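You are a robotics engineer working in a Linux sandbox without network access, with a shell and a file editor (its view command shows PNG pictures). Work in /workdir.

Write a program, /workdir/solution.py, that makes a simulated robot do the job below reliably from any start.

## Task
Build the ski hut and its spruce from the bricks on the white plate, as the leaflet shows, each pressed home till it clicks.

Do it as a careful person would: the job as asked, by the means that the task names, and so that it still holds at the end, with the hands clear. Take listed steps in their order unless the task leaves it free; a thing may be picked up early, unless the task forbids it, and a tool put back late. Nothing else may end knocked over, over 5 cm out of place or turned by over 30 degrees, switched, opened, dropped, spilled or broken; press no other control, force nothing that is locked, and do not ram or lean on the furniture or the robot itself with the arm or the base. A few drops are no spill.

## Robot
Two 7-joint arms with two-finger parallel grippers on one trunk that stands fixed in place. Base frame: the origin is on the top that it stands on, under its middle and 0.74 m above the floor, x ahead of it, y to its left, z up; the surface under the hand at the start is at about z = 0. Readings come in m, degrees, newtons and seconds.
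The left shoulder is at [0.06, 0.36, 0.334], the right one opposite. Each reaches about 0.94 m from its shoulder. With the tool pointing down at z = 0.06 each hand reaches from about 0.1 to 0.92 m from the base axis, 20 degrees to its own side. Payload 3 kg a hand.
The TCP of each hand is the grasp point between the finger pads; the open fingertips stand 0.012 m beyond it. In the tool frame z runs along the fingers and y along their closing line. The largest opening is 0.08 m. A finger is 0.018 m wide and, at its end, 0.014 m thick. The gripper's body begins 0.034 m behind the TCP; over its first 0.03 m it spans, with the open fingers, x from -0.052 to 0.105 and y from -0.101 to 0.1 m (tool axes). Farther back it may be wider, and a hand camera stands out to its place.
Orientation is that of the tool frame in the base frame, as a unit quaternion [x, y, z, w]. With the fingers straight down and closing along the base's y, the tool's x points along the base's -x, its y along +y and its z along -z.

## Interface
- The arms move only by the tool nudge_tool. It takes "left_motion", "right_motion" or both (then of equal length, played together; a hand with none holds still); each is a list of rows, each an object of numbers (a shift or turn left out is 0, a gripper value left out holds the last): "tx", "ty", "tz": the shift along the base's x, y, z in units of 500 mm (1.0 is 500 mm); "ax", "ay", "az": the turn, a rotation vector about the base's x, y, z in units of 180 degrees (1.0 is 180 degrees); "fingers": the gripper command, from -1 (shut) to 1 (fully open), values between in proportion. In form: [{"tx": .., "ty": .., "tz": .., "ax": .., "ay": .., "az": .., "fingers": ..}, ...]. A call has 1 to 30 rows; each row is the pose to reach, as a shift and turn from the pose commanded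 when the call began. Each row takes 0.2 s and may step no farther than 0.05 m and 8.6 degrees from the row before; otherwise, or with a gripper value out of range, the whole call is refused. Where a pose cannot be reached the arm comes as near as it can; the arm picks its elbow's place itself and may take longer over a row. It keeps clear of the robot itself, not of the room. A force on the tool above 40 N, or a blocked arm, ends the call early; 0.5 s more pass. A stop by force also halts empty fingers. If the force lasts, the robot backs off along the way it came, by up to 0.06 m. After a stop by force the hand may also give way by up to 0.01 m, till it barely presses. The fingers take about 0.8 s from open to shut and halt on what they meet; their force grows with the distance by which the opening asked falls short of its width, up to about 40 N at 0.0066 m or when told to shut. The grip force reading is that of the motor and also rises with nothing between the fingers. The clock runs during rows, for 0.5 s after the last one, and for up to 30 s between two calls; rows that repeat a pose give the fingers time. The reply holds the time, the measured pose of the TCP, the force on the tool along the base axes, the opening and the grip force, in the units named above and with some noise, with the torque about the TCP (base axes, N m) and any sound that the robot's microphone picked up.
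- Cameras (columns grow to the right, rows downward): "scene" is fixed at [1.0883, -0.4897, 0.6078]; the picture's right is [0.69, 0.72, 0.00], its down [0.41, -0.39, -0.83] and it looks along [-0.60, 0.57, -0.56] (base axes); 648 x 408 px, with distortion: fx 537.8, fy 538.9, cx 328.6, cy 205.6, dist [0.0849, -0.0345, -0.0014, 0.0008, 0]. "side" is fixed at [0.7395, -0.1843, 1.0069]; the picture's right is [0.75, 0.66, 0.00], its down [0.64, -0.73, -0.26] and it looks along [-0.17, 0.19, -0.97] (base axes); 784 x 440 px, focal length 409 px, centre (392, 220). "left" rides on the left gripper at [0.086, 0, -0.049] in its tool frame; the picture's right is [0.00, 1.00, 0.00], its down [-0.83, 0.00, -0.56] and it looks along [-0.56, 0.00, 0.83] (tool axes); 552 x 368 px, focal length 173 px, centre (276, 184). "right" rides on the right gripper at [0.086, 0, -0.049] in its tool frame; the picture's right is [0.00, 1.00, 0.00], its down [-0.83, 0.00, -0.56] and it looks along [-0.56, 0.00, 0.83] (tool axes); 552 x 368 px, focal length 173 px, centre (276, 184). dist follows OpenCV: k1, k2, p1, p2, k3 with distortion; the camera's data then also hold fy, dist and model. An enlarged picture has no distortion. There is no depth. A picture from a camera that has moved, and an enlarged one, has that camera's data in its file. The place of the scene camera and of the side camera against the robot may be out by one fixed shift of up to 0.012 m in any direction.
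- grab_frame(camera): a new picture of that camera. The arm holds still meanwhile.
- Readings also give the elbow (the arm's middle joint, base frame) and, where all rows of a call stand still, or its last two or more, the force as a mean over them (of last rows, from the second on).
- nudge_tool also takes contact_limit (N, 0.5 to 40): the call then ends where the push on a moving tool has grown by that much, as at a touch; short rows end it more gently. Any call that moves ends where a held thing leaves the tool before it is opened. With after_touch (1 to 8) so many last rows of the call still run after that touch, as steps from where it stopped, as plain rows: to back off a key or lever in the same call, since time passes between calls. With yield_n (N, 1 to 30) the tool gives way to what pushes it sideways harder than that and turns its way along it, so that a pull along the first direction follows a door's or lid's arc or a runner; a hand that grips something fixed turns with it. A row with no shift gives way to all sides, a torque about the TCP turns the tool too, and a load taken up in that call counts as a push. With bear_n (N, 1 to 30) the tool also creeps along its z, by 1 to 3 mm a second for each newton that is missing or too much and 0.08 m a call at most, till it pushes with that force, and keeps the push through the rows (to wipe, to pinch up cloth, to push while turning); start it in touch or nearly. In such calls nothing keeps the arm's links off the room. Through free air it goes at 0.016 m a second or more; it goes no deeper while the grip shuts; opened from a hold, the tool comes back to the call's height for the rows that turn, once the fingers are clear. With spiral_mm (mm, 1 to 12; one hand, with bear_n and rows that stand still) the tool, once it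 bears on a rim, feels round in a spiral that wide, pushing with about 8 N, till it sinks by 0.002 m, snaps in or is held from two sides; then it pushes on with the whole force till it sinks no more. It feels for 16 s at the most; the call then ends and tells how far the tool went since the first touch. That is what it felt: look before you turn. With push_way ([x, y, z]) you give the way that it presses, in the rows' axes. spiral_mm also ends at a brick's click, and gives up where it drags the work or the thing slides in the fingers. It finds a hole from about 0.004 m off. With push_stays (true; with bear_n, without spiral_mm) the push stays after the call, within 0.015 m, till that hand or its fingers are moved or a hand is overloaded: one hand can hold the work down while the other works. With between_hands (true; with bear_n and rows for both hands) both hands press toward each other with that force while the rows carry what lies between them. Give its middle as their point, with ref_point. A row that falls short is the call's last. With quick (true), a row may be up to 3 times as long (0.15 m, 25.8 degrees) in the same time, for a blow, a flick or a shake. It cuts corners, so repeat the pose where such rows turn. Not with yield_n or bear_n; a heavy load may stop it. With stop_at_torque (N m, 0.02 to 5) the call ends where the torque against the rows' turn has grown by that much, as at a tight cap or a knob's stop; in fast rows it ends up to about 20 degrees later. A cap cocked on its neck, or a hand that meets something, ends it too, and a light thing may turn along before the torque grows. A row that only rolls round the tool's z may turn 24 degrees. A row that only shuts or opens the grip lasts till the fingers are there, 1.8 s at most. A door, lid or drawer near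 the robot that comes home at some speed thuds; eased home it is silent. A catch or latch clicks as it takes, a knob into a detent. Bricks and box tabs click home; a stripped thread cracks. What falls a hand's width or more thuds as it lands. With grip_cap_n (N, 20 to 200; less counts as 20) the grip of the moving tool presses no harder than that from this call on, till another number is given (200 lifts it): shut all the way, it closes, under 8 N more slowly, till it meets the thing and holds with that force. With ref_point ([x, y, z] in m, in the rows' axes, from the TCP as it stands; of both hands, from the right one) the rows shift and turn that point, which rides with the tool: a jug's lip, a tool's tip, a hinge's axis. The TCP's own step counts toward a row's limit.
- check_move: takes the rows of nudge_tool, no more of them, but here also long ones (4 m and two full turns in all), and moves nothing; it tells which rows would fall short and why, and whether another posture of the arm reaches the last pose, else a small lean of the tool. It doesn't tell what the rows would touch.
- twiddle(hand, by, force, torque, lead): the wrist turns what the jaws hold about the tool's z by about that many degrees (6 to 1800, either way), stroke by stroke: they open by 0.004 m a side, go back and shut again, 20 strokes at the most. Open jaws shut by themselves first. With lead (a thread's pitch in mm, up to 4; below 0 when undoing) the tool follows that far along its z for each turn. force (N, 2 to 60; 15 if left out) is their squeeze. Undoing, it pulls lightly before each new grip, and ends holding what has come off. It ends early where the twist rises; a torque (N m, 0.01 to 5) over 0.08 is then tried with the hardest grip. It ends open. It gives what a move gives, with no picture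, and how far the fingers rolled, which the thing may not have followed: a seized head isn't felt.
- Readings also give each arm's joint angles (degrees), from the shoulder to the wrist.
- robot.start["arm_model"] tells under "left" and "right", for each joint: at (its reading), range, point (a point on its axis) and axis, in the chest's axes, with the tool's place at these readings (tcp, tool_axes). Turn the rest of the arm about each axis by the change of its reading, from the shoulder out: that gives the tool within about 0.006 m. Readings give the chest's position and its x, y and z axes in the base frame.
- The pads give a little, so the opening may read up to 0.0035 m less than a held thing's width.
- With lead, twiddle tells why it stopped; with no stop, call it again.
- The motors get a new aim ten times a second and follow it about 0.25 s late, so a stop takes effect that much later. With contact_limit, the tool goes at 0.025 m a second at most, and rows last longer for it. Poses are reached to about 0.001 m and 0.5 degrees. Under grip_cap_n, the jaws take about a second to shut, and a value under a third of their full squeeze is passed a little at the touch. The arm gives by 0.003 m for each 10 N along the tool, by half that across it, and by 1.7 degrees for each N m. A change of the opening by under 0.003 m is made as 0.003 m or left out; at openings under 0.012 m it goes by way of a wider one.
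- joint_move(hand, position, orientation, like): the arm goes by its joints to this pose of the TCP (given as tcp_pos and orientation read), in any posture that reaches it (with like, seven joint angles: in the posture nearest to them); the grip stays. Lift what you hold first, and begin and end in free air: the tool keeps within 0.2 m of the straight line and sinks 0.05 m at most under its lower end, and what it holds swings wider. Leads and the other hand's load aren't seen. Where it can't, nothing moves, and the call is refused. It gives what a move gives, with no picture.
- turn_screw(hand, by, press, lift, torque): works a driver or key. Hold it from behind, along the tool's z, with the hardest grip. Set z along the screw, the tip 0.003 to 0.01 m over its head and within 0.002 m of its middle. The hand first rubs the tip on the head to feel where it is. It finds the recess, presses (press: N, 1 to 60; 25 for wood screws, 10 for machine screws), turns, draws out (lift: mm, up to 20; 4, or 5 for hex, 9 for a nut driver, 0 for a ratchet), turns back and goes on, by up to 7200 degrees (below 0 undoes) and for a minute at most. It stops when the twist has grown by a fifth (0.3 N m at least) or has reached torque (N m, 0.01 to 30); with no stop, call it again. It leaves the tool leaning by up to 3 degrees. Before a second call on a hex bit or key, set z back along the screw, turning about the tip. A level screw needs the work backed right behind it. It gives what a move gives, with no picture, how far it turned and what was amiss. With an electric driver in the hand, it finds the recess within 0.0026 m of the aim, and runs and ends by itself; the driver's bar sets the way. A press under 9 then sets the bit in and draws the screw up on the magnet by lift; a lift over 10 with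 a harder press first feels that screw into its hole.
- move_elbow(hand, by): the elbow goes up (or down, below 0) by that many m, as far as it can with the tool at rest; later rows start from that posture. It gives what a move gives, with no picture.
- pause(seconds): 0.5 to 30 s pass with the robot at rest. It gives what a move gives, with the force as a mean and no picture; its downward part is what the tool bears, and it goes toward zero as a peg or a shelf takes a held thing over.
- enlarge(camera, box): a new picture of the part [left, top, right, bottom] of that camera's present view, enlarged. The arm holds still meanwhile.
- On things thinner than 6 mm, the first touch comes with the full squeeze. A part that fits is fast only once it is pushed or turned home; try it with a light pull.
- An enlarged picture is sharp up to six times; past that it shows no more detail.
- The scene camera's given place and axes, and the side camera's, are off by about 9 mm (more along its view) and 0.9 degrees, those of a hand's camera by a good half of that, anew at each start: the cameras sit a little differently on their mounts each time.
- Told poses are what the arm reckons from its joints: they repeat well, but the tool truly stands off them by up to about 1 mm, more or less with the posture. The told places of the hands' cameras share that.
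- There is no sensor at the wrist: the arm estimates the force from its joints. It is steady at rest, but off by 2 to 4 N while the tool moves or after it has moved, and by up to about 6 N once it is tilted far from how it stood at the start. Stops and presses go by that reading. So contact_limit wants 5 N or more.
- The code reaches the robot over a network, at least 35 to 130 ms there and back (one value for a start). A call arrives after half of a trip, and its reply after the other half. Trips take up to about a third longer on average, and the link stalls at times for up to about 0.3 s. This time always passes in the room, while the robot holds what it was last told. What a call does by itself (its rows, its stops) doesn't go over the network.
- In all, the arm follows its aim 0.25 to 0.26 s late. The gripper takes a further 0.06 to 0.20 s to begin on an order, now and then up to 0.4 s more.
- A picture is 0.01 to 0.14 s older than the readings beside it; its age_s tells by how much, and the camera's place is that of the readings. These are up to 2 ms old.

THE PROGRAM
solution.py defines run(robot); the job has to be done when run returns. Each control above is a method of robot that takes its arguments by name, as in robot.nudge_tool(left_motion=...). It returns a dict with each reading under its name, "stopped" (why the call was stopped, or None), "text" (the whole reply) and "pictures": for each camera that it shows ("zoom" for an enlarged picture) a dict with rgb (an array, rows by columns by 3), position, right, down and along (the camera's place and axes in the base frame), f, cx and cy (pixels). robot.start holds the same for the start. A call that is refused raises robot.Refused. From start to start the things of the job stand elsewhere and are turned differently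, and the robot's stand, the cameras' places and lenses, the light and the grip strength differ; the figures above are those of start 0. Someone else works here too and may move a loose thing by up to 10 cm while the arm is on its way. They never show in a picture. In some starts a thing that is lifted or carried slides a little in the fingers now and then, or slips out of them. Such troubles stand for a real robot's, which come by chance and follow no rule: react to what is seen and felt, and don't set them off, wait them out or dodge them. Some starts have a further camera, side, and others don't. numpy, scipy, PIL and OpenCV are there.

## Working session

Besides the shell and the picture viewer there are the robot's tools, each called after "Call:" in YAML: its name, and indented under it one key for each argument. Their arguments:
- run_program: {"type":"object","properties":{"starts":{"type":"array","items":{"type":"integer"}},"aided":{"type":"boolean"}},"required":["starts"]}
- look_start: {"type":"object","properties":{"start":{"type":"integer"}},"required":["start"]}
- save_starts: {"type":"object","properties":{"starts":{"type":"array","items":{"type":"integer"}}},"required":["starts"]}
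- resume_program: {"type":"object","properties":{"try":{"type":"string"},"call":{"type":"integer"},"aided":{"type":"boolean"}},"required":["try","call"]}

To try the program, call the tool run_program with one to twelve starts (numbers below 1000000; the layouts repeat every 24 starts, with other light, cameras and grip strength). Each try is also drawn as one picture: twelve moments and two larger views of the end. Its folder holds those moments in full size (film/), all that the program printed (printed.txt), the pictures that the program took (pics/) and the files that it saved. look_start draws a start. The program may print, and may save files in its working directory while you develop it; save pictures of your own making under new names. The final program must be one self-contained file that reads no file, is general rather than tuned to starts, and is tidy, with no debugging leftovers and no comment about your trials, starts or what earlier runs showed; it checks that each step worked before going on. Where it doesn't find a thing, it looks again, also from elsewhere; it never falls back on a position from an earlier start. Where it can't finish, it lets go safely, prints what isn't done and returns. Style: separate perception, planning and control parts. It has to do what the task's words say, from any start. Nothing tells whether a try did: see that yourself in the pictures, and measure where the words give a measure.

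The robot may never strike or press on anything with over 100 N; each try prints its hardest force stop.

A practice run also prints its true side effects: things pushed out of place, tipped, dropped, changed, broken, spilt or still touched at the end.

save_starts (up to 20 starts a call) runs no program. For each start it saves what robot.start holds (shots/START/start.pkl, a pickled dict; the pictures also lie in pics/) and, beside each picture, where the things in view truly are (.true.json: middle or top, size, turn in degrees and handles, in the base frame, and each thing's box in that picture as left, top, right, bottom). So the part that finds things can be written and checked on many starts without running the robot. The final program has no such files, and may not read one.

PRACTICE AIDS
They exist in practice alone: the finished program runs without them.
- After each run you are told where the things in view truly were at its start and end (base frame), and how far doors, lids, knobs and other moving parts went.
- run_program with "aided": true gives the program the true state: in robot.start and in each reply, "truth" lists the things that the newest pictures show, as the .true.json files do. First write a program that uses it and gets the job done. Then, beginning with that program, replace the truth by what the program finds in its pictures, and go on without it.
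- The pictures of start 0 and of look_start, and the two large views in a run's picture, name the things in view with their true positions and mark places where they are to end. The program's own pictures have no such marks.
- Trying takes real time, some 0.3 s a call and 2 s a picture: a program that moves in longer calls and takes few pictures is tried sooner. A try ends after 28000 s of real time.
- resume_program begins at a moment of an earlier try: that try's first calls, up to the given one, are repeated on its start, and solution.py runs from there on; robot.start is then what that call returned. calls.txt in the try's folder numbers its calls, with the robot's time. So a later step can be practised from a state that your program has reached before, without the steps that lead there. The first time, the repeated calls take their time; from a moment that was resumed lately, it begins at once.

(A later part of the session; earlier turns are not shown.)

Call:
run_program:
  starts: [24,25,26,27,28,29,30,31]
  aided: true

```text
start 24: the program ran to its end; ended at 966 s after 1056 calls; force stops 0; side effects: none; picture: runs/024_start24/film.png
truly, at the start (base frame, m): white base plate middle [0.539, 0.055, 0.005], turned -178.0 degrees; brown two-by-four brick middle [0.79, 0.116, 0.012], turned -4.0 degrees; brown two-by-two brick middle [0.662, 0.057, 0.012], turned -3.0 degrees; yellow two-by-two brick middle [0.391, 0.074, 0.012], turned 158.0 degrees; brown two-by-four brick middle [0.159, 0.202, 0.012], turned -146.0 degrees; brown two-by-four brick middle [0.676, 0.114, 0.012], turned -164.0 degrees; red two-by-two sloped brick middle [0.533, -0.11, 0.012], turned 96.0 degrees; red two-by-two sloped brick middle [0.238,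 0.07, 0.012], turned -172.0 degrees; red two-by-two sloped brick middle [0.545, 0.149, 0.012], turned -83.0 degrees; red two-by-two sloped brick middle [0.658, 0.184, 0.012], turned 139.0 degrees; grey two-by-two brick middle [0.711, -0.135, 0.012], turned 147.0 degrees; white two-by-two building plate middle [0.634, -0.051, 0.005], turned -12.0 degrees; brown round brick middle [0.789, -0.054, 0.012], turned 108.0 degrees; green two-by-four brick middle [0.352, -0.034, 0.012], turned 174.0 degrees; green two-by-two sloped brick middle [0.182, -0.053, 0.012], turned -77.0 degrees; green two-by-two sloped brick middle [0.531, -0.043, 0.012], turned 50.0 degrees
truly, at the end (base frame, m): white base plate middle [0.546, 0.051, 0.005], turned -179.0 degrees; brown two-by-four brick middle [0.514, 0.067, 0.018], turned 1.0 degrees; brown two-by-two brick middle [0.498, 0.034, 0.018], turned 1.0 degrees; yellow two-by-two brick middle [0.53, 0.035, 0.018], turned -179.0 degrees; brown two-by-four brick middle [0.53, 0.051, 0.037], turned -89.0 degrees; brown two-by-four brick middle [0.498, 0.05, 0.037], turned -89.0 degrees; red two-by-two sloped brick middle [0.53, 0.067, 0.057], turned 1.0 degrees; red two-by-two sloped brick middle [0.498, 0.066, 0.057], turned -179.0 degrees; red two-by-two sloped brick middle [0.498, 0.034, 0.057], turned -179.0 degrees; red two-by-two sloped brick middle [0.53, 0.035, 0.057], turned 1.0 degrees; grey two-by-two brick middle [0.514, 0.067, 0.076], turned -179.0 degrees; white two-by-two building plate middle [0.514, 0.035, 0.069], turned 1.0 degrees; brown round brick middle [0.594, 0.052, 0.018], turned -179.0 degrees; green two-by-four brick middle [0.594, 0.052, 0.037], turned -89.0 degrees; green two-by-two sloped brick middle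 [0.594, 0.036, 0.057], turned -89.0 degrees; green two-by-two sloped brick middle [0.594, 0.068, 0.057], turned 91.0 degrees
Setback: the brown 2x4 has slipped out.
Setback: the brown 2x4 isn't where it was.
Setback: the brown 2x4 isn't where it was.
Setback: the brown 2x4 isn't where it was.
Setback: the brown 2x4 isn't where it was.
Setback: the red slope has slipped out.
Setback: the red slope has slipped out.
The hut and the spruce are built.
real 1165 s, cpu 165 s, 252 views

start 25: the program ran to its end; ended at 903 s after 913 calls; force stops 2, the hardest at 40 N; side effects: none; picture: runs/024_start25/film.png
truly, at the start (base frame, m): white base plate middle [0.554, 0.019, 0.005], turned -61.0 degrees; brown two-by-four brick middle [0.888, 0.101, 0.012], turned 55.0 degrees; brown two-by-two brick middle [0.509, 0.146, 0.012], turned 27.0 degrees; yellow two-by-two brick middle [0.211, -0.187, 0.012], turned 142.0 degrees; brown two-by-four brick middle [0.176, 0.05, 0.012], turned 95.0 degrees; brown two-by-four brick middle [0.795, -0.008, 0.012], turned -175.0 degrees; red two-by-two sloped brick middle [0.411, 0.149, 0.012], turned -99.0 degrees; red two-by-two sloped brick middle [0.361, 0.123, 0.012], turned -177.0 degrees; red two-by-two sloped brick middle [0.372, -0.179, 0.012], turned 146.0 degrees; red two-by-two sloped brick middle [0.476, -0.112, 0.012], turned 37.0 degrees; grey two-by-two brick middle [0.633, -0.152, 0.012], turned -72.0 degrees; white two-by-two building plate middle [0.605, 0.137, 0.005], turned 83.0 degrees; brown round brick middle [0.705, 0.055, 0.012], turned -103.0 degrees; green two-by-four brick middle [0.121, 0.213, 0.012], turned 57.0 degrees; green two-by-two sloped brick middle [0.285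, 0.106, 0.012], turned -178.0 degrees; green two-by-two sloped brick middle [0.137, -0.04, 0.012], turned -146.0 degrees
truly, at the end (base frame, m): white base plate middle [0.557, 0.02, 0.005], turned -60.0 degrees; brown two-by-four brick middle [0.533, 0.062, 0.037], turned 30.0 degrees; brown two-by-two brick middle [0.519, 0.054, 0.018], turned 30.0 degrees; yellow two-by-two brick middle [0.535, 0.026, 0.018], turned 120.0 degrees; brown two-by-four brick middle [0.555, 0.056, 0.018], turned 120.0 degrees; brown two-by-four brick middle [0.549, 0.034, 0.037], turned -150.0 degrees; red two-by-two sloped brick middle [0.563, 0.042, 0.057], turned -60.0 degrees; red two-by-two sloped brick middle [0.535, 0.026, 0.057], turned -60.0 degrees; red two-by-two sloped brick middle [0.519, 0.054, 0.057], turned 120.0 degrees; red two-by-two sloped brick middle [0.547, 0.07, 0.057], turned 120.0 degrees; grey two-by-two brick middle [0.555, 0.056, 0.076], turned -60.0 degrees; white two-by-two building plate middle [0.527, 0.04, 0.069], turned -150.0 degrees; brown round brick middle [0.581, -0.021, 0.018], turned -150.0 degrees; green two-by-four brick middle [0.126, 0.21, 0.012], turned 56.0 degrees; green two-by-two sloped brick middle [0.285, 0.106, 0.012], turned -178.0 degrees; green two-by-two sloped brick middle [0.137, -0.04, 0.012], turned -146.0 degrees
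Setback: the brown 2x4 has slipped out.
Setback: the left arm was stopped: stopped in row 3 (left hand): the force on the tool passed its limit at 40 N (the readings are from after the stop); the commanded pose is now the measured one.
Setback: the red slope has slipped out.
Setback: the red slope has slipped out.
Setback: the red slope isn't where it was.
Setback: the left arm was stopped: stopped in row 6 (left hand): the force on the tool passed its limit at 40 N (the readings are from after the stop); the commanded pose is now the measured one.
Setback: the right arm has no clear way.
Setback: the right arm has no clear way.
Setback: the right arm has no clear way.
Setback: the right arm has no clear way.
Setback: the right arm has no clear way.
Setback: the right arm has no clear way.
Setback: the right arm has no clear way.
Setback: the right arm has no clear way.
Setback: the right arm has no clear way.
Setback: the right arm has no clear way.
Setback: the right arm has no clear way.
Setback: the right arm has no clear way.
Setback: the right arm has no clear way.
Setback: the right arm has no clear way.
Setback: the right arm has no clear way.
Setback: the right arm has no clear way.
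GIVEN UP the green 2x4 can't be brought home
While winding up: the right arm has no clear way.
While winding up: the right arm has no clear way.
Not built in: green 2x4, green slope, green slope, green 2x2.
real 1055 s, cpu 119 s, 193 views

start 26: the program ran to its end; ended at 1090 s after 1135 calls; force stops 1, the hardest at 40 N; side effects: none; picture: runs/024_start26/film.png
truly, at the start (base frame, m): white base plate middle [0.507, 0.014, 0.005], turned 174.0 degrees; brown two-by-four brick middle [0.712, 0.11, 0.012], turned 170.0 degrees; brown two-by-two brick middle [0.706, 0.014, 0.012], turned 141.0 degrees; yellow two-by-two brick middle [0.313, 0.071, 0.012], turned -84.0 degrees; brown two-by-four brick middle [0.046, 0.136, 0.012], turned 118.0 degrees; brown two-by-four brick middle [0.585, 0.112, 0.012], turned 9.0 degrees; red two-by-two sloped brick middle [0.292, -0.217, 0.012], turned -161.0 degrees; red two-by-two sloped brick middle [0.261, -0.103, 0.012], turned -15.0 degrees; red two-by-two sloped brick middle [0.395, -0.023, 0.012], turned 81.0 degrees; red two-by-two sloped brick middle [0.499, -0.121, 0.012], turned -159.0 degrees; grey two-by-two brick middle [0.665, -0.071, 0.012], turned 72.0 degrees; white two-by-two building plate middle [0.646, 0.018, 0.005], turned 23.0 degrees; brown round brick middle [0.505, 0.121, 0.012], turned -32.0 degrees; green two-by-four brick middle [0.142, 0.091, 0.012], turned -58.0 degrees; green two-by-two sloped brick middle [0.231, 0.199, 0.012], turned -60.0 degrees; green two-by-two sloped brick middle [0.378, 0.132, 0.012], turned -170.0 degrees
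truly, at the end (base frame, m): white base plate middle [0.512, 0.013, 0.005], turned 174.0 degrees; brown two-by-four brick middle [0.464, 0.018, 0.037], turned 84.0 degrees; brown two-by-two brick middle [0.462, 0.002, 0.018], turned 174.0 degrees; yellow two-by-two brick middle [0.494, -0.002, 0.018], turned -96.0 degrees; brown two-by-four brick middle [0.496, 0.014, 0.037], turned 84.0 degrees; brown two-by-four brick middle [0.481, 0.032, 0.018], turned -6.0 degrees; red two-by-two sloped brick middle [0.466, 0.034, 0.057], turned 174.0 degrees; red two-by-two sloped brick middle [0.497, 0.03, 0.057], turned -6.0 degrees; red two-by-two sloped brick middle [0.494, -0.002, 0.057], turned -6.0 degrees; red two-by-two sloped brick middle [0.462, 0.002, 0.057], turned 174.0 degrees; grey two-by-two brick middle [0.481, 0.032, 0.076], turned 84.0 degrees; white two-by-two building plate middle [0.478, 0.0, 0.069], turned -6.0 degrees; brown round brick middle [0.559, 0.008, 0.018], turned -6.0 degrees; green two-by-four brick middle [0.559, 0.008, 0.037], turned -96.0 degrees; green two-by-two sloped brick middle [0.234, 0.195, 0.012], turned -60.0 degrees; green two-by-two sloped brick middle [0.557, -0.008, 0.056], turned -96.0 degrees
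Setback: the brown 2x4 has slipped out.
Setback: the brown 2x4 has slipped out.
Setback: the right arm can't go on along its way.
Setback: the right arm was stopped: stopped in row 9 (right hand): the force on the tool passed its limit at 40 N (the readings are from after the stop); the commanded pose is now the measured one.
Setback: the red slope has been moved.
Setback: the red slope has slipped out.
Setback: the right arm has no clear way.
Setback: the right arm has no clear way.
Setback: the right arm has no clear way.
Setback: the right arm has no clear way.
Setback: the right arm has no clear way.
Setback: the right arm has no clear way.
Setback: the right arm has no clear way.
Setback: the right arm has no clear way.
Setback: the right arm has no clear way.
Setback: the right arm has no clear way.
Setback: the right arm has no clear way.
Setback: the right arm has no clear way.
Setback: the right arm has no clear way.
Setback: the right arm has no clear way.
Setback: the right arm has no clear way.
Setback: the right arm has no clear way.
Setback: the right arm has no clear way.
GIVEN UP the green slope can't be brought home
While winding up: the right arm has no clear way.
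While winding up: the right arm has no clear way.
Not built in: green slope, green 2x2.
real 1361 s, cpu 239 s, 263 views

start 27: the program ran to its end; ended at 1094 s after 1182 calls; force stops 0; side effects: none; picture: runs/024_start27/film.png
truly, at the start (base frame, m): white base plate middle [0.604, 0.043, 0.005], turned 96.0 degrees; brown two-by-four brick middle [0.497, 0.058, 0.012], turned -124.0 degrees; brown two-by-two brick middle [0.83, 0.044, 0.012], turned -40.0 degrees; yellow two-by-two brick middle [0.254, 0.068, 0.012], turned 58.0 degrees; brown two-by-four brick middle [0.257, -0.185, 0.012], turned -78.0 degrees; brown two-by-four brick middle [0.833, 0.179, 0.012], turned -82.0 degrees; red two-by-two sloped brick middle [0.155, -0.021, 0.012], turned -180.0 degrees; red two-by-two sloped brick middle [0.409, 0.14, 0.012], turned 81.0 degrees; red two-by-two sloped brick middle [0.515, -0.121, 0.012], turned -11.0 degrees; red two-by-two sloped brick middle [0.428, -0.095, 0.012], turned 27.0 degrees; grey two-by-two brick middle [0.57, -0.149, 0.012], turned 11.0 degrees; white two-by-two building plate middle [0.854, -0.02, 0.005], turned -98.0 degrees; brown round brick middle [0.777, -0.113, 0.012], turned 180.0 degrees; green two-by-four brick middle [0.225, 0.274, 0.012], turned 62.0 degrees; green two-by-two sloped brick middle [0.231, -0.075, 0.012], turned -52.0 degrees; green two-by-two sloped brick middle [0.158, 0.131, 0.012], turned -148.0 degrees
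truly, at the end (base frame, m): white base plate middle [0.608, 0.043, 0.005], turned 97.0 degrees; brown two-by-four brick middle [0.596, 0.009, 0.018], turned -83.0 degrees; brown two-by-two brick middle [0.629, -0.003, 0.018], turned -83.0 degrees; brown two-by-four brick middle [0.613, -0.005, 0.037], turned 7.0 degrees; brown two-by-four brick middle [0.61, 0.027, 0.037], turned -173.0 degrees; red two-by-two sloped brick middle [0.629, -0.003, 0.057], turned -83.0 degrees; red two-by-two sloped brick middle [0.625, 0.029, 0.057], turned 97.0 degrees; red two-by-two sloped brick middle [0.597, -0.007, 0.057], turned -83.0 degrees; red two-by-two sloped brick middle [0.594, 0.025, 0.057], turned 97.0 degrees; grey two-by-two brick middle [0.596, 0.009, 0.076], turned 7.0 degrees; white two-by-two building plate middle [0.627, 0.013, 0.069], turned -83.0 degrees; brown round brick middle [0.602, 0.091, 0.018], turned -173.0 degrees; green two-by-four brick middle [0.602, 0.091, 0.037], turned -173.0 degrees; green two-by-two sloped brick middle [0.618, 0.092, 0.057], turned 7.0 degrees; green two-by-two sloped brick middle [0.586, 0.089, 0.057], turned -173.0 degrees; green two-by-two brick middle [0.602, 0.09, 0.076], turned -173.0 degrees
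Setback: the brown 2x2 has slipped out.
Setback: the brown 2x4 has slipped out.
Setback: the red slope has slipped out.
Setback: the red slope isn't where it was.
Setback: the right arm has no clear way.
Setback: the right arm was stopped: stopped in row 10 (right hand): the held thing left the tool; the commanded pose is now the measured one.
The hut and the spruce are built.
real 1358 s, cpu 206 s, 255 views

start 28: the program ran to its end; ended at 1363 s after 1391 calls; force stops 3, the hardest at 52 N; side effects: none; picture: runs/024_start28/film.png
truly, at the start (base frame, m): white base plate middle [0.482, -0.052, 0.005], turned 79.0 degrees; brown two-by-four brick middle [0.801, 0.188, 0.012], turned 86.0 degrees; brown two-by-two brick middle [0.737, 0.183, 0.012], turned -131.0 degrees; yellow two-by-two brick middle [0.234, -0.035, 0.012], turned -28.0 degrees; brown two-by-four brick middle [0.357, 0.072, 0.012], turned -127.0 degrees; brown two-by-four brick middle [0.772, -0.178, 0.012], turned -100.0 degrees; red two-by-two sloped brick middle [0.362, -0.148, 0.012], turned -154.0 degrees; red two-by-two sloped brick middle [0.051, -0.081, 0.012], turned 16.0 degrees; red two-by-two sloped brick middle [0.236, 0.123, 0.012], turned -71.0 degrees; red two-by-two sloped brick middle [0.754, 0.034, 0.012], turned 141.0 degrees; grey two-by-two brick middle [0.863, -0.114, 0.012], turned -142.0 degrees; white two-by-two building plate middle [0.623, -0.049, 0.005], turned -100.0 degrees; brown round brick middle [0.834, 0.01, 0.012], turned -32.0 degrees; green two-by-four brick middle [0.445, 0.076, 0.012], turned -5.0 degrees; green two-by-two sloped brick middle [0.331, 0.178, 0.012], turned -40.0 degrees; green two-by-two sloped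 brick middle [0.167, 0.262, 0.012], turned -131.0 degrees
truly, at the end (base frame, m): white base plate middle [0.488, -0.049, 0.005], turned 80.0 degrees; brown two-by-four brick middle [0.485, -0.065, 0.037], turned 170.0 degrees; brown two-by-two brick middle [0.495, -0.099, 0.018], turned -100.0 degrees; yellow two-by-two brick middle [0.501, -0.067, 0.018], turned -10.0 degrees; brown two-by-four brick middle [0.466, -0.077, 0.018], turned -100.0 degrees; brown two-by-four brick middle [0.479, -0.096, 0.037], turned -10.0 degrees; red two-by-two sloped brick middle [0.469, -0.062, 0.057], turned 80.0 degrees; red two-by-two sloped brick middle [0.495, -0.099, 0.057], turned -100.0 degrees; red two-by-two sloped brick middle [0.463, -0.093, 0.057], turned -101.0 degrees; red two-by-two sloped brick middle [0.501, -0.067, 0.057], turned 80.0 degrees; grey two-by-two brick middle [0.466, -0.077, 0.076], turned -11.0 degrees; white two-by-two building plate middle [0.498, -0.083, 0.069], turned -101.0 degrees; brown round brick middle [0.497, -0.002, 0.018], turned -100.0 degrees; green two-by-four brick middle [0.497, -0.002, 0.037], turned -10.0 degrees; green two-by-two sloped brick middle [0.512, -0.005, 0.057], turned -11.0 degrees; green two-by-two sloped brick middle [0.481, 0.001, 0.057], turned 170.0 degrees
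Setback: the yellow 2x2 has slipped out.
Setback: the right arm was stopped: stopped in row 3 (right hand): the force on the tool changed by as much as was asked; the commanded pose now lies on the row's line, as far along as the tool got.
Setback: the left arm was stopped: stopped in row 11 (left hand): the force on the tool passed its limit at 52 N (the readings are from after the stop); the commanded pose is now the measured one.
Setback: the red slope has slipped out.
Setback: the red slope isn't where it was.
Setback: the red slope isn't where it was.
Setback: the left arm was stopped: stopped in row 3 (left hand): the force on the tool passed its limit at 40 N (the readings are from after the stop); the commanded pose is now the measured one.
Setback: the left arm was stopped: stopped in row 7 (left hand): the force on the tool passed its limit at 40 N (the readings are from after the stop); the commanded pose is now the measured one.
The hut and the spruce are built.
real 1654 s, cpu 328 s, 285 views

start 29: the program ran to its end; ended at 1068 s after 1133 calls; force stops 2, the hardest at 40 N; side effects: none; picture: runs/024_start29/film.png
truly, at the start (base frame, m): white base plate middle [0.438, 0.075, 0.005], turned 2.0 degrees; brown two-by-four brick middle [0.656, -0.219, 0.012], turned 55.0 degrees; brown two-by-two brick middle [0.595, 0.113, 0.012], turned -146.0 degrees; yellow two-by-two brick middle [0.212, -0.092, 0.012], turned 164.0 degrees; brown two-by-four brick middle [0.216, -0.001, 0.012], turned 51.0 degrees; brown two-by-four brick middle [0.803, -0.01, 0.012], turned -119.0 degrees; red two-by-two sloped brick middle [0.413, -0.022, 0.012], turned 111.0 degrees; red two-by-two sloped brick middle [0.299, 0.049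, 0.012], turned -130.0 degrees; red two-by-two sloped brick middle [0.551, 0.167, 0.012], turned -4.0 degrees; red two-by-two sloped brick middle [0.475, -0.044, 0.012], turned -25.0 degrees; grey two-by-two brick middle [0.613, 0.18, 0.012], turned -135.0 degrees; white two-by-two building plate middle [0.701, 0.007, 0.005], turned 176.0 degrees; brown round brick middle [0.571, 0.033, 0.012], turned 174.0 degrees; green two-by-four brick middle [0.116, -0.053, 0.012], turned 46.0 degrees; green two-by-two sloped brick middle [0.213, 0.281, 0.012], turned 50.0 degrees; green two-by-two sloped brick middle [0.246, 0.17, 0.012], turned -151.0 degrees
truly, at the end (base frame, m): white base plate middle [0.445, 0.079, 0.005], turned 5.0 degrees; brown two-by-four brick middle [0.429, 0.078, 0.037], turned 95.0 degrees; brown two-by-two brick middle [0.398, 0.059, 0.018], turned -85.0 degrees; yellow two-by-two brick middle [0.43, 0.062, 0.018], turned -175.0 degrees; brown two-by-four brick middle [0.411, 0.092, 0.018], turned 5.0 degrees; brown two-by-four brick middle [0.397, 0.075, 0.037], turned -85.0 degrees; red two-by-two sloped brick middle [0.398, 0.059, 0.057], turned -175.0 degrees; red two-by-two sloped brick middle [0.396, 0.091, 0.057], turned -175.0 degrees; red two-by-two sloped brick middle [0.43, 0.062, 0.057], turned 5.0 degrees; red two-by-two sloped brick middle [0.427, 0.094, 0.057], turned 5.0 degrees; grey two-by-two brick middle [0.411, 0.092, 0.076], turned -85.0 degrees; white two-by-two building plate middle [0.414, 0.061, 0.069], turned -175.0 degrees; brown round brick middle [0.492, 0.083, 0.018], turned -175.0 degrees; green two-by-four brick middle [0.492, 0.083, 0.037], turned 95.0 degrees; green two-by-two sloped brick middle [0.491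, 0.099, 0.057], turned 95.0 degrees; green two-by-two sloped brick middle [0.494, 0.067, 0.056], turned -85.0 degrees
Setback: the brown 2x2 has slipped out.
Setback: the brown 2x2 has slipped out.
Setback: the brown 2x2 has slipped out.
Setback: the red slope isn't where it was.
Setback: the left arm was stopped: stopped in row 10 (left hand): the force on the tool passed its limit at 40 N (the readings are from after the stop); the commanded pose is now the measured one.
The hut and the spruce are built.
real 1312 s, cpu 150 s, 236 views

start 30: the program ran to its end; ended at 1192 s after 1292 calls; force stops 2, the hardest at 42 N; side effects: none; picture: runs/024_start30/film.png
truly, at the start (base frame, m): white base plate middle [0.382, 0.091, 0.005], turned -85.0 degrees; brown two-by-four brick middle [0.508, -0.084, 0.012], turned 136.0 degrees; brown two-by-two brick middle [0.501, 0.183, 0.012], turned -27.0 degrees; yellow two-by-two brick middle [0.353, 0.192, 0.012], turned -179.0 degrees; brown two-by-four brick middle [0.424, 0.284, 0.012], turned 48.0 degrees; brown two-by-four brick middle [0.501, -0.171, 0.012], turned -55.0 degrees; red two-by-two sloped brick middle [0.258, 0.567, 0.012], turned 83.0 degrees; red two-by-two sloped brick middle [0.385, 0.506, 0.012], turned -10.0 degrees; red two-by-two sloped brick middle [0.515, 0.265, 0.012], turned 106.0 degrees; red two-by-two sloped brick middle [0.204, 0.186, 0.012], turned 160.0 degrees; grey two-by-two brick middle [0.241, -0.102, 0.012], turned 146.0 degrees; white two-by-two building plate middle [0.281, -0.202, 0.005], turned -75.0 degrees; brown round brick middle [0.223, 0.034, 0.012], turned 102.0 degrees; green two-by-four brick middle [0.408, 0.426, 0.012],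 turned -35.0 degrees; green two-by-two sloped brick middle [0.454, 0.353, 0.012], turned -78.0 degrees; green two-by-two sloped brick middle [0.323, 0.466, 0.012], turned -43.0 degrees
truly, at the end (base frame, m): white base plate middle [0.39, 0.093, 0.005], turned -86.0 degrees; brown two-by-four brick middle [0.388, 0.109, 0.037], turned -176.0 degrees; brown two-by-two brick middle [0.37, 0.139, 0.018], turned 4.0 degrees; yellow two-by-two brick middle [0.372, 0.108, 0.018], turned -176.0 degrees; brown two-by-four brick middle [0.386, 0.141, 0.037], turned 4.0 degrees; brown two-by-four brick middle [0.403, 0.126, 0.018], turned -86.0 degrees; red two-by-two sloped brick middle [0.37, 0.139, 0.057], turned 94.0 degrees; red two-by-two sloped brick middle [0.404, 0.11, 0.057], turned -86.0 degrees; red two-by-two sloped brick middle [0.372, 0.108, 0.057], turned -86.0 degrees; red two-by-two sloped brick middle [0.402, 0.142, 0.057], turned 94.0 degrees; grey two-by-two brick middle [0.403, 0.126, 0.076], turned -176.0 degrees; white two-by-two building plate middle [0.371, 0.123, 0.069], turned -86.0 degrees; brown round brick middle [0.393, 0.045, 0.018], turned 94.0 degrees; green two-by-four brick middle [0.393, 0.045, 0.037], turned -176.0 degrees; green two-by-two sloped brick middle [0.409, 0.046, 0.056], turned 5.0 degrees; green two-by-two sloped brick middle [0.377, 0.044, 0.057], turned -176.0 degrees
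Setback: the brown 2x4 has slipped out.
Setback: the green 2x4 has slipped out.
Setback: the green slope has slipped out.
Setback: the left arm was stopped: stopped in row 11 (left hand): the force on the tool passed its limit at 40 N (the readings are from after the stop); the commanded pose is now the measured one.
The hut and the spruce are built.
real 1487 s, cpu 282 s, 334 views

start 31: the program ran to its end; ended at 1175 s after 1231 calls; force stops 1, the hardest at 40 N; side effects: none; picture: runs/024_start31/film.png
truly, at the start (base frame, m): white base plate middle [0.523, 0.122, 0.005], turned 171.0 degrees; brown two-by-four brick middle [0.704, 0.004, 0.012], turned -94.0 degrees; brown two-by-two brick middle [0.617, 0.031, 0.012], turned -166.0 degrees; yellow two-by-two brick middle [0.427, -0.127, 0.012], turned 137.0 degrees; brown two-by-four brick middle [0.255, 0.095, 0.012], turned -54.0 degrees; brown two-by-four brick middle [0.772, 0.109, 0.012], turned -95.0 degrees; red two-by-two sloped brick middle [0.05, 0.121, 0.012], turned 3.0 degrees; red two-by-two sloped brick middle [0.219, -0.146, 0.012], turned 71.0 degrees; red two-by-two sloped brick middle [0.234, -0.012, 0.012], turned -105.0 degrees; red two-by-two sloped brick middle [0.824, 0.183, 0.012], turned 58.0 degrees; grey two-by-two brick middle [0.483, -0.002, 0.012], turned 33.0 degrees; white two-by-two building plate middle [0.819, 0.02, 0.005], turned 11.0 degrees; brown round brick middle [0.671, -0.133, 0.012], turned 82.0 degrees; green two-by-four brick middle [0.593, -0.056, 0.012], turned -7.0 degrees; green two-by-two sloped brick middle [0.397, 0.003, 0.012], turned -98.0 degrees; green two-by-two sloped brick middle [0.332, 0.134, 0.012], turned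 -7.0 degrees
truly, at the end (base frame, m): white base plate middle [0.53, 0.123, 0.005], turned 171.0 degrees; brown two-by-four brick middle [0.559, 0.102, 0.018], turned -9.0 degrees; brown two-by-two brick middle [0.58, 0.131, 0.018], turned 171.0 degrees; yellow two-by-two brick middle [0.548, 0.136, 0.018], turned 171.0 degrees; brown two-by-four brick middle [0.546, 0.12, 0.037], turned -99.0 degrees; brown two-by-four brick middle [0.577, 0.115, 0.037], turned -99.0 degrees; red two-by-two sloped brick middle [0.58, 0.131, 0.057], turned -9.0 degrees; red two-by-two sloped brick middle [0.575, 0.099, 0.057], turned -9.0 degrees; red two-by-two sloped brick middle [0.548, 0.136, 0.057], turned 171.0 degrees; red two-by-two sloped brick middle [0.543, 0.104, 0.057], turned 171.0 degrees; grey two-by-two brick middle [0.559, 0.102, 0.076], turned -99.0 degrees; white two-by-two building plate middle [0.564, 0.133, 0.069], turned 81.0 degrees; brown round brick middle [0.482, 0.131, 0.018], turned 81.0 degrees; green two-by-four brick middle [0.482, 0.131, 0.037], turned 81.0 degrees; green two-by-two sloped brick middle [0.48, 0.115, 0.057], turned -99.0 degrees; green two-by-two sloped brick middle [0.485, 0.146, 0.056], turned 81.0 degrees
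Setback: the brown 2x2 has slipped out.
Setback: the red slope has slipped out.
Setback: the red slope has been moved.
Setback: the red slope has slipped out.
Setback: the red slope isn't where it was.
Setback: the red slope isn't where it was.
Setback: the red slope isn't where it was.
Setback: the right arm was stopped: stopped in row 17 (right hand): the force on the tool passed its limit at 40 N (the readings are from after the stop); the commanded pose is now the measured one.
The hut and the spruce are built.
real 1510 s, cpu 310 s, 269 views
```

```bash
cd /workdir; for s in 25 26; do echo == $s; grep -n -m1 -B14 -A3 "no clear way" runs/024_start$s/notes.txt | cut -c1-230; done
```

```text
== 25
474- 838.4 v188 locate white base plate 12 (556.47 20.39 0.45 | 0.02 0.13 -60.54) q 0.82 (0.72 0.92)
475- 838.4 v188     off seat (0.33 -0.21 6.05 | -0.23 0.18 0.04)
476- 843.5 v188 !! nudge_tool None ['heard: click']
477- 844.4 v188 press None -3.0/2 -3.3/6 -3.8/8 -6.4/8 -6.4/1
478- 845.4 v188 fingers 0.036 0.0358 0.0 (580.40 -20.90 28.00 | 179.49 12.00 -30.25)
479- 846.4 v189 locate brown round 1 (580.39 -21.11 6.71 | -0.20 0.23 -59.88) q 0.76 (0.76 0.76)
480- 846.4 v189 locate white base plate 12 (556.98 20.01 0.70 | -0.09 0.04 -59.89) q 0.82 (0.81 0.83)
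481- 846.4 v189 rests brown round (-0.69 -0.37 -0.39 | -0.20 0.23 0.01)
482- 846.4 v189 STATE 20 call 864
483- 846.4 v189 PLAN green 2x4 [0.12  0.213] right seat 12 grasp (-0.00 -1.50 21.21 | -180.00 12.00 -90.00)   room 7 17 cpu 0.7
484- 857.3 v189 travel left [0.4  0.48 0.42] 0 q [-23, -36, 3, 140, 2, 76, -21] want [-19, -36, 0, 140, 0, 76, -19]
485- 865.0 v189 travel right [0.127 0.209 0.081] 147 q [67, 27, 15, 125, 12, 24, -78] want [83, 27, 0, 124, 26, 26, -87]
486- 865.0 v191 identify [0.12  0.213] green 2x4 (120.16 213.12 0.00 | 0.00 0.00 56.92) cpu 0.6
487- 870.9 v192 fingers 0 0.0628 23.0 (121.90 211.90 21.10 | -179.94 11.99 -32.82)
488: 872.5 v192 HINDERED the right arm has no clear way
489- 872.5 v192 travel right [ 0.582 -0.023  0.123] 120 q [68, 27, 14, 126, 11, 24, -77] want [31, 29, 0, 111, 18, 41, -103]
490- 873.4 v192 fingers 0 0.0628 23.5 (126.40 208.30 80.40 | 179.92 11.84 -33.42)
491- 873.4 v192 HINDERED the right arm has no clear way
== 26
415- 740.5 v194 rests red slope (-0.32 0.22 0.14 | -0.07 -0.52 0.22)
416- 743.2 v194 fingers 0 0.0 21.4 (466.40 0.60 96.20 | -179.99 -0.23 173.58)
417- 758.4 v194 !! nudge_tool None ['heard: click']
418- 758.4 v194 press [-0.7  0.4 -0.2] -2.2/4 -2.2/5 -2.3/8 -2.4/13 -2.4/18 -2.4/22 -2.5/26 -2.5/31 -2.5/35 -2.4/4
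419- 760.5 v194 fingers 0.04 0.04 0.0 (466.40 1.50 106.30 | -179.91 0.46 173.46)
420- 760.5 v195 locate red slope 1 (459.76 1.81 44.72 | -0.14 0.06 173.52) q 0.87 (0.79 0.95)
421- 760.5 v195 locate white base plate 8 (509.10 12.37 0.01 | 0.08 0.04 -6.67) q 0.78 (0.71 0.85)
422- 760.5 v195 rests red slope (-0.21 0.21 -0.09 | -0.14 0.06 0.19)
423- 760.5 v195 STATE 16 call 752
424- 760.5 v195 PLAN red slope [ 0.394 -0.023] right relay to [ 0.38 -0.03] grasp (-7.20 0.00 22.10 | 180.00 22.00 180.00)   room 11 37 cpu 0.4
425- 766.2 v195 travel left [0.4  0.48 0.42] 0 q [-13, -36, -5, 140, -3, 77, -16] want [-19, -36, 0, 140, 0, 76, -19]
426- 773.0 v195 travel right [ 0.391 -0.041  0.081] 80 q [58, 16, -8, 144, 85, 14, -114] want [50, 16, 0, 144, 83, 11, -112]
427- 773.0 v197 identify [ 0.394 -0.023] red slope (395.15 -22.35 0.00 | 0.00 0.00 80.73) cpu 0.5
428- 778.5 v198 fingers 0 0.0308 26.9 (393.50 -29.70 22.80 | -179.92 21.91 -98.98)
429: 779.6 v198 HINDERED the right arm has no clear way
430- 779.6 v198 travel right [ 0.36  -0.041  0.104] 35 q [56, 16, -7, 144, 84, 13, -112] want [58, 12, 0, 158, 41, -13, -19]
431- 780.6 v198 fingers 0 0.0308 26.8 (392.40 -40.90 81.30 | -179.92 21.91 -98.98)
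432- 783.5 v198 travel right [ 0.343 -0.07   0.104] 81 q [59, 6, -6, 155, 81, 10, -106] want [53, 5, 0, 155, 79, 9, -105]
```

```bash
cd /workdir && for s in 25 26 28 29 30 31; do echo == $s; grep -v "held\|locate\|identify\|off seat" runs/024_start$s/notes.txt | grep -B5 "!!.*passed its limit" | cut -c1-190; done
```

```text
== 25
 301.3 v80 PLAN brown 2x4 [0.888 0.102] left relay to [0.78 0.04] grasp (-0.46 1.26 41.24 | 180.00 -42.00 -69.79)  SLIDE room 21 3 cpu 1.3
 313.6 v80 travel right [ 0.4  -0.48  0.42] 0 q [-2, -37, -14, 139, -9, 77, -11] want [-19, -36, 0, 140, 0, 76, -19]
 323.3 v80 travel left [0.866 0.108 0.097] 165 q [15, 61, 1, 75, -18, 2, -162] want [16, 61, 0, 75, -16, 2, -163]
 326.9 v83 fingers 0.0 0.0 18.2 (874.30 103.40 71.70 | -179.85 -41.72 -15.55)
 333.2 v83 press None -4.9/0 -5.3/3 -5.3/5 -5.4/8
 334.5 v83 !! nudge_tool stopped in row 3 (left hand): the force on the tool passed its limit at 40 N (the readings are from after the stop); the commanded pose is now the measured one []
--
 602.6 v145 PLAN red slope [0.493 0.088] left relay to [0.39 0.06] grasp (-10.83 -1.22 40.98 | 180.00 25.00 23.28)  SLIDE room 2 14 cpu 1.3
 633.2 v145 travel right [ 0.4  -0.48  0.42] 0 q [-5, -37, -11, 140, -7, 77, -13] want [-19, -36, 0, 140, 0, 76, -19]
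 641.1 v145 travel left [0.489 0.089 0.1  ] -60 q [52, 18, -14, 138, 86, 12, -103] want [38, 17, 0, 138, 83, 9, -103]
 644.1 v148 fingers 0.0 0.0 18.1 (492.20 83.50 73.30 | -179.90 24.95 120.43)
 649.4 v148 press None -3.4/2 -3.5/7 -3.6/12
 651.3 v148 !! nudge_tool stopped in row 6 (left hand): the force on the tool passed its limit at 40 N (the readings are from after the stop); the commanded pose is now the measured one []
== 26
 500.4 v140 PLAN brown 2x4 [0.072 0.152] right relay to [0.16 0.18] grasp (1.91 2.42 40.98 | 180.00 -25.00 51.72)  SLIDE room 12 21 cpu 1.6
 507.8 v140 travel left [0.4  0.48 0.42] 0 q [4, -38, -18, 140, -12, 78, -8] want [-19, -36, 0, 140, 0, 76, -19]
 513.7 v140 travel right [0.081 0.15  0.1  ] -15 q [43, 23, 40, 136, 25, 25, 73] want [84, 18, 0, 134, 49, 34, 57]
 516.5 v143 fingers 0.0 0.0 20.5 (75.80 150.00 73.00 | -179.84 -24.91 164.90)
 520.5 v143 press None -2.5/4 -2.5/9
 522.9 v143 !! nudge_tool stopped in row 9 (right hand): the force on the tool passed its limit at 40 N (the readings are from after the stop); the commanded pose is now the measured one []
== 28
 505.3 v131 STATE 11 call 592
 505.3 v131 PLAN red slope [ 0.05  -0.081] left relay to [ 0.13 -0.13] grasp (-6.71 -0.37 41.24 | 180.00 -42.00 163.87)  SLIDE room 20 38 cpu 0.9
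 512.9 v131 travel left [ 0.065 -0.083  0.097] 0 q [46, 19, 32, 139, 46, 46, 38] want [78, 16, 0, 138, 56, 52, 32]
 515.5 v134 fingers 0.0 0.0 18.8 (56.00 -83.10 72.60 | -179.82 -41.84 -179.82)
 519.4 v134 press None -2.0/4 -2.0/12
 522.1 v134 !! nudge_tool stopped in row 11 (left hand): the force on the tool passed its limit at 52 N (the readings are from after the stop); the commanded pose is now the measured one []
--
1186.0 v241 STATE 28 call 1199
1186.0 v241 PLAN green slope [0.168 0.261] left relay to [0.17 0.15] grasp (-5.38 3.86 40.56 | 180.00 -55.00 -124.21)  SLIDE room 11 33 cpu 2.1
1195.6 v241 travel left [0.181 0.236 0.094] -75 q [50, 6, 8, 161, -15, 68, -3] want [59, 6, 0, 161, -14, 68, -4]
1198.0 v244 fingers 0.0 0.0 19.9 (178.30 248.30 69.90 | -179.73 -55.02 104.80)
1201.9 v244 press None -4.8/-1 -5.5/12
1203.0 v244 !! nudge_tool stopped in row 3 (left hand): the force on the tool passed its limit at 40 N (the readings are from after the stop); the commanded pose is now the measured one []
--
1206.3 v248 STATE 29 call 1226
1206.3 v248 PLAN green slope [0.168 0.252] left relay to [0.17 0.16] grasp (-4.60 3.20 40.56 | -180.00 -55.00 -136.71)  SLIDE room 18 29 cpu 1.9
1213.7 v248 travel left [0.173 0.226 0.094] -90 q [56, 5, 11, 162, -21, 67, -4] want [67, 5, 0, 162, -20, 67, -5]
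1216.1 v251 fingers 0.0 0.0 18.2 (172.90 238.20 69.90 | 179.68 -54.83 90.44)
1219.9 v251 press None -3.7/2 -3.7/11
1221.8 v251 !! nudge_tool stopped in row 7 (left hand): the force on the tool passed its limit at 40 N (the readings are from after the stop); the commanded pose is now the measured one []
== 29
 591.9 v147 STATE 13 call 632
 591.9 v147 PLAN red slope [0.551 0.167] left relay to [0.64 0.08] grasp (-8.00 0.00 38.30 | -180.00 0.00 -116.47)  SLIDE room 19 46 cpu 1.2
 600.2 v147 travel right [ 0.4  -0.48  0.42] 0 q [-22, -36, 2, 140, 1, 76, -20] want [-19, -36, 0, 140, 0, 76, -19]
 607.8 v147 travel left [0.543 0.167 0.098] 60 q [9, 19, 12, 133, -8, 28, 88] want [22, 19, 0, 133, 0, 28, 82]
 610.8 v150 fingers 0.0 0.0 17.4 (542.30 167.30 71.10 | -180.00 0.00 -120.57)
 614.1 v150 !! nudge_tool stopped in row 2 (left hand): the force on the tool passed its limit at 40 N (the readings are from after the stop); the commanded pose is now the measured one []
--
 886.8 v212 PLAN green slope [0.213 0.281] left relay to [0.17 0.14] grasp (-11.97 -5.94 40.21 | 180.00 -58.89 45.05)  SLIDE room 7 47 cpu 2.9
 897.4 v212 travel right [ 0.4  -0.48  0.42] 0 q [-2, -38, -14, 140, -9, 77, -11] want [-19, -36, 0, 140, 0, 76, -19]
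 906.4 v212 travel left [0.212 0.238 0.092] -85 q [39, 10, 18, 158, -27, 72, -3] want [59, 10, 0, 158, -24, 70, -6]
 909.6 v215 fingers 0.0 0.0 16.7 (210.10 252.80 69.00 | -179.48 -58.88 94.36)
 913.8 v215 press None -4.3/6 -4.8/16
 916.6 v215 !! nudge_tool stopped in row 10 (left hand): the force on the tool passed its limit at 40 N (the readings are from after the stop); the commanded pose is now the measured one []
== 30
 652.3 v221 hover 13.6
 654.8 v222 hover 13.6
 664.4 v226 fingers 0.0357 0.0357 0.1 (364.80 133.30 81.20 | 179.78 0.58 94.62)
 665.2 v227 rests red slope (-0.46 -0.08 3.05 | -0.02 -0.37 0.59)
 667.7 v227 fingers 0 0.0 24.8 (365.80 131.30 98.10 | -179.76 -0.09 94.78)
 674.6 v227 !! nudge_tool stopped in row 2 (left hand): the force on the tool passed its limit at 42 N (the readings are from after the stop); the commanded pose is now the measured one []
--
1076.7 v311 PLAN green slope [0.32  0.467] left relay to [0.43 0.47] grasp (-7.62 1.29 41.24 | -180.00 -42.00 -106.63)  SLIDE room 124 146 cpu 0.6
1086.6 v311 travel right [ 0.4  -0.48  0.42] 0 q [-31, -36, 10, 140, 6, 77, -26] want [-19, -36, 0, 140, 0, 76, -19]
1091.4 v311 travel left [0.334 0.484 0.097] 30 q [-5, 12, -20, 144, 7, 66, -2] want [-26, 11, 0, 145, 3, 66, 2]
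1093.8 v314 fingers 0.0 0.0 21.8 (328.40 477.50 71.80 | 179.92 -41.58 -150.08)
1098.5 v314 press None -5.2/0 -6.3/2 -6.5/11
1101.2 v314 !! nudge_tool stopped in row 11 (left hand): the force on the tool passed its limit at 40 N (the readings are from after the stop); the commanded pose is now the measured one []
== 31
1069.5 v245 PLAN green slope [0.406 0.191] right relay to [0.33 0.06] grasp (-8.00 0.00 38.30 | 180.00 0.00 -84.28)  SLIDE room 8 41 cpu 1.0
1076.4 v245 travel left [0.4  0.48 0.42] 0 q [-10, -36, -8, 140, -4, 76, -15] want [-19, -36, 0, 140, 0, 76, -19]
1085.0 v245 travel right [0.398 0.192 0.098] 90 q [41, 37, 19, 105, -17, 41, -21] want [59, 35, 0, 105, 0, 40, -31]
1087.6 v248 fingers 0.0 0.0 23.7 (397.40 193.00 71.90 | 179.92 -0.41 -90.40)
1091.5 v248 press None -1.5/4 -1.6/8
1095.3 v248 !! nudge_tool stopped in row 17 (right hand): the force on the tool passed its limit at 40 N (the readings are from after the stop); the commanded pose is now the measured one []
```

```bash
cd /workdir && grep -v "held\|locate\|identify\|off seat" runs/024_start26/notes.txt | grep -A6 "PLAN green slope" | tail -9 | cut -c1-230; head -c 600 runs/024_start26/calls.txt; echo; grep -n "522\.[0-9]" runs/024_start26/calls.txt | cut -c1-400; ls runs/024_start26
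```

```text
1046.8 v258 fingers 0.0358 0.0359 0.0 (558.10 -3.90 64.30 | -179.51 -0.14 -95.68)
--
1047.6 v259 PLAN green slope [0.23 0.2 ] right seat 14 grasp (-3.00 0.00 21.21 | 180.00 -12.00 180.00)   room 33 4 cpu 0.2
1056.7 v259 travel right [0.232 0.197 0.081] -60 q [79, 28, -6, 124, 31, 23, 106] want [73, 27, 0, 124, 24, 22, 111]
1062.2 v262 fingers 0 0.0308 27.1 (229.20 201.70 21.30 | -179.95 -11.88 120.42)
1063.2 v262 HINDERED the right arm has no clear way
1063.2 v262 travel right [0.561 0.02  0.123] 84 q [79, 28, -6, 124, 30, 23, 107] want [39, 33, 0, 102, -10, 54, -38]
1064.0 v262 fingers 0 0.0308 27.1 (232.40 196.70 81.00 | -179.95 -11.88 120.42)
1064.0 v262 HINDERED the right arm has no clear way
1 0.1 s check_move
2 1.5 s nudge_tool
3 1.6 s check_move
4 3.7 s nudge_tool
5 3.9 s check_move
6 5.1 s nudge_tool
7 5.2 s check_move
8 8.3 s nudge_tool
9 8.4 s check_move
10 11.4 s nudge_tool
11 12.3 s move_elbow
12 12.4 s grab_frame
13 12.6 s enlarge
14 13.4 s check_move
15 16.0 s nudge_tool
16 17.1 s move_elbow
17 17.2 s grab_frame
18 17.3 s enlarge
19 18.1 s check_move
20 21.5 s nudge_tool
21 22.6 s move_elbow
22 22.7 s check_move
23 25.7 s nudge_tool
24 26.6 s move_elbow
25 26.7 s grab_frame
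26 26.8 s enlarge
27 27.6 s check_move
28 30.2 s nudge_tool
29 31.4 s move_elbow
30 31.4 s grab_fra
459:459 522.9 s nudge_tool
calls.txt
film
film.png
log.pkl
notes.txt
pics
printed.txt
solution.py
```

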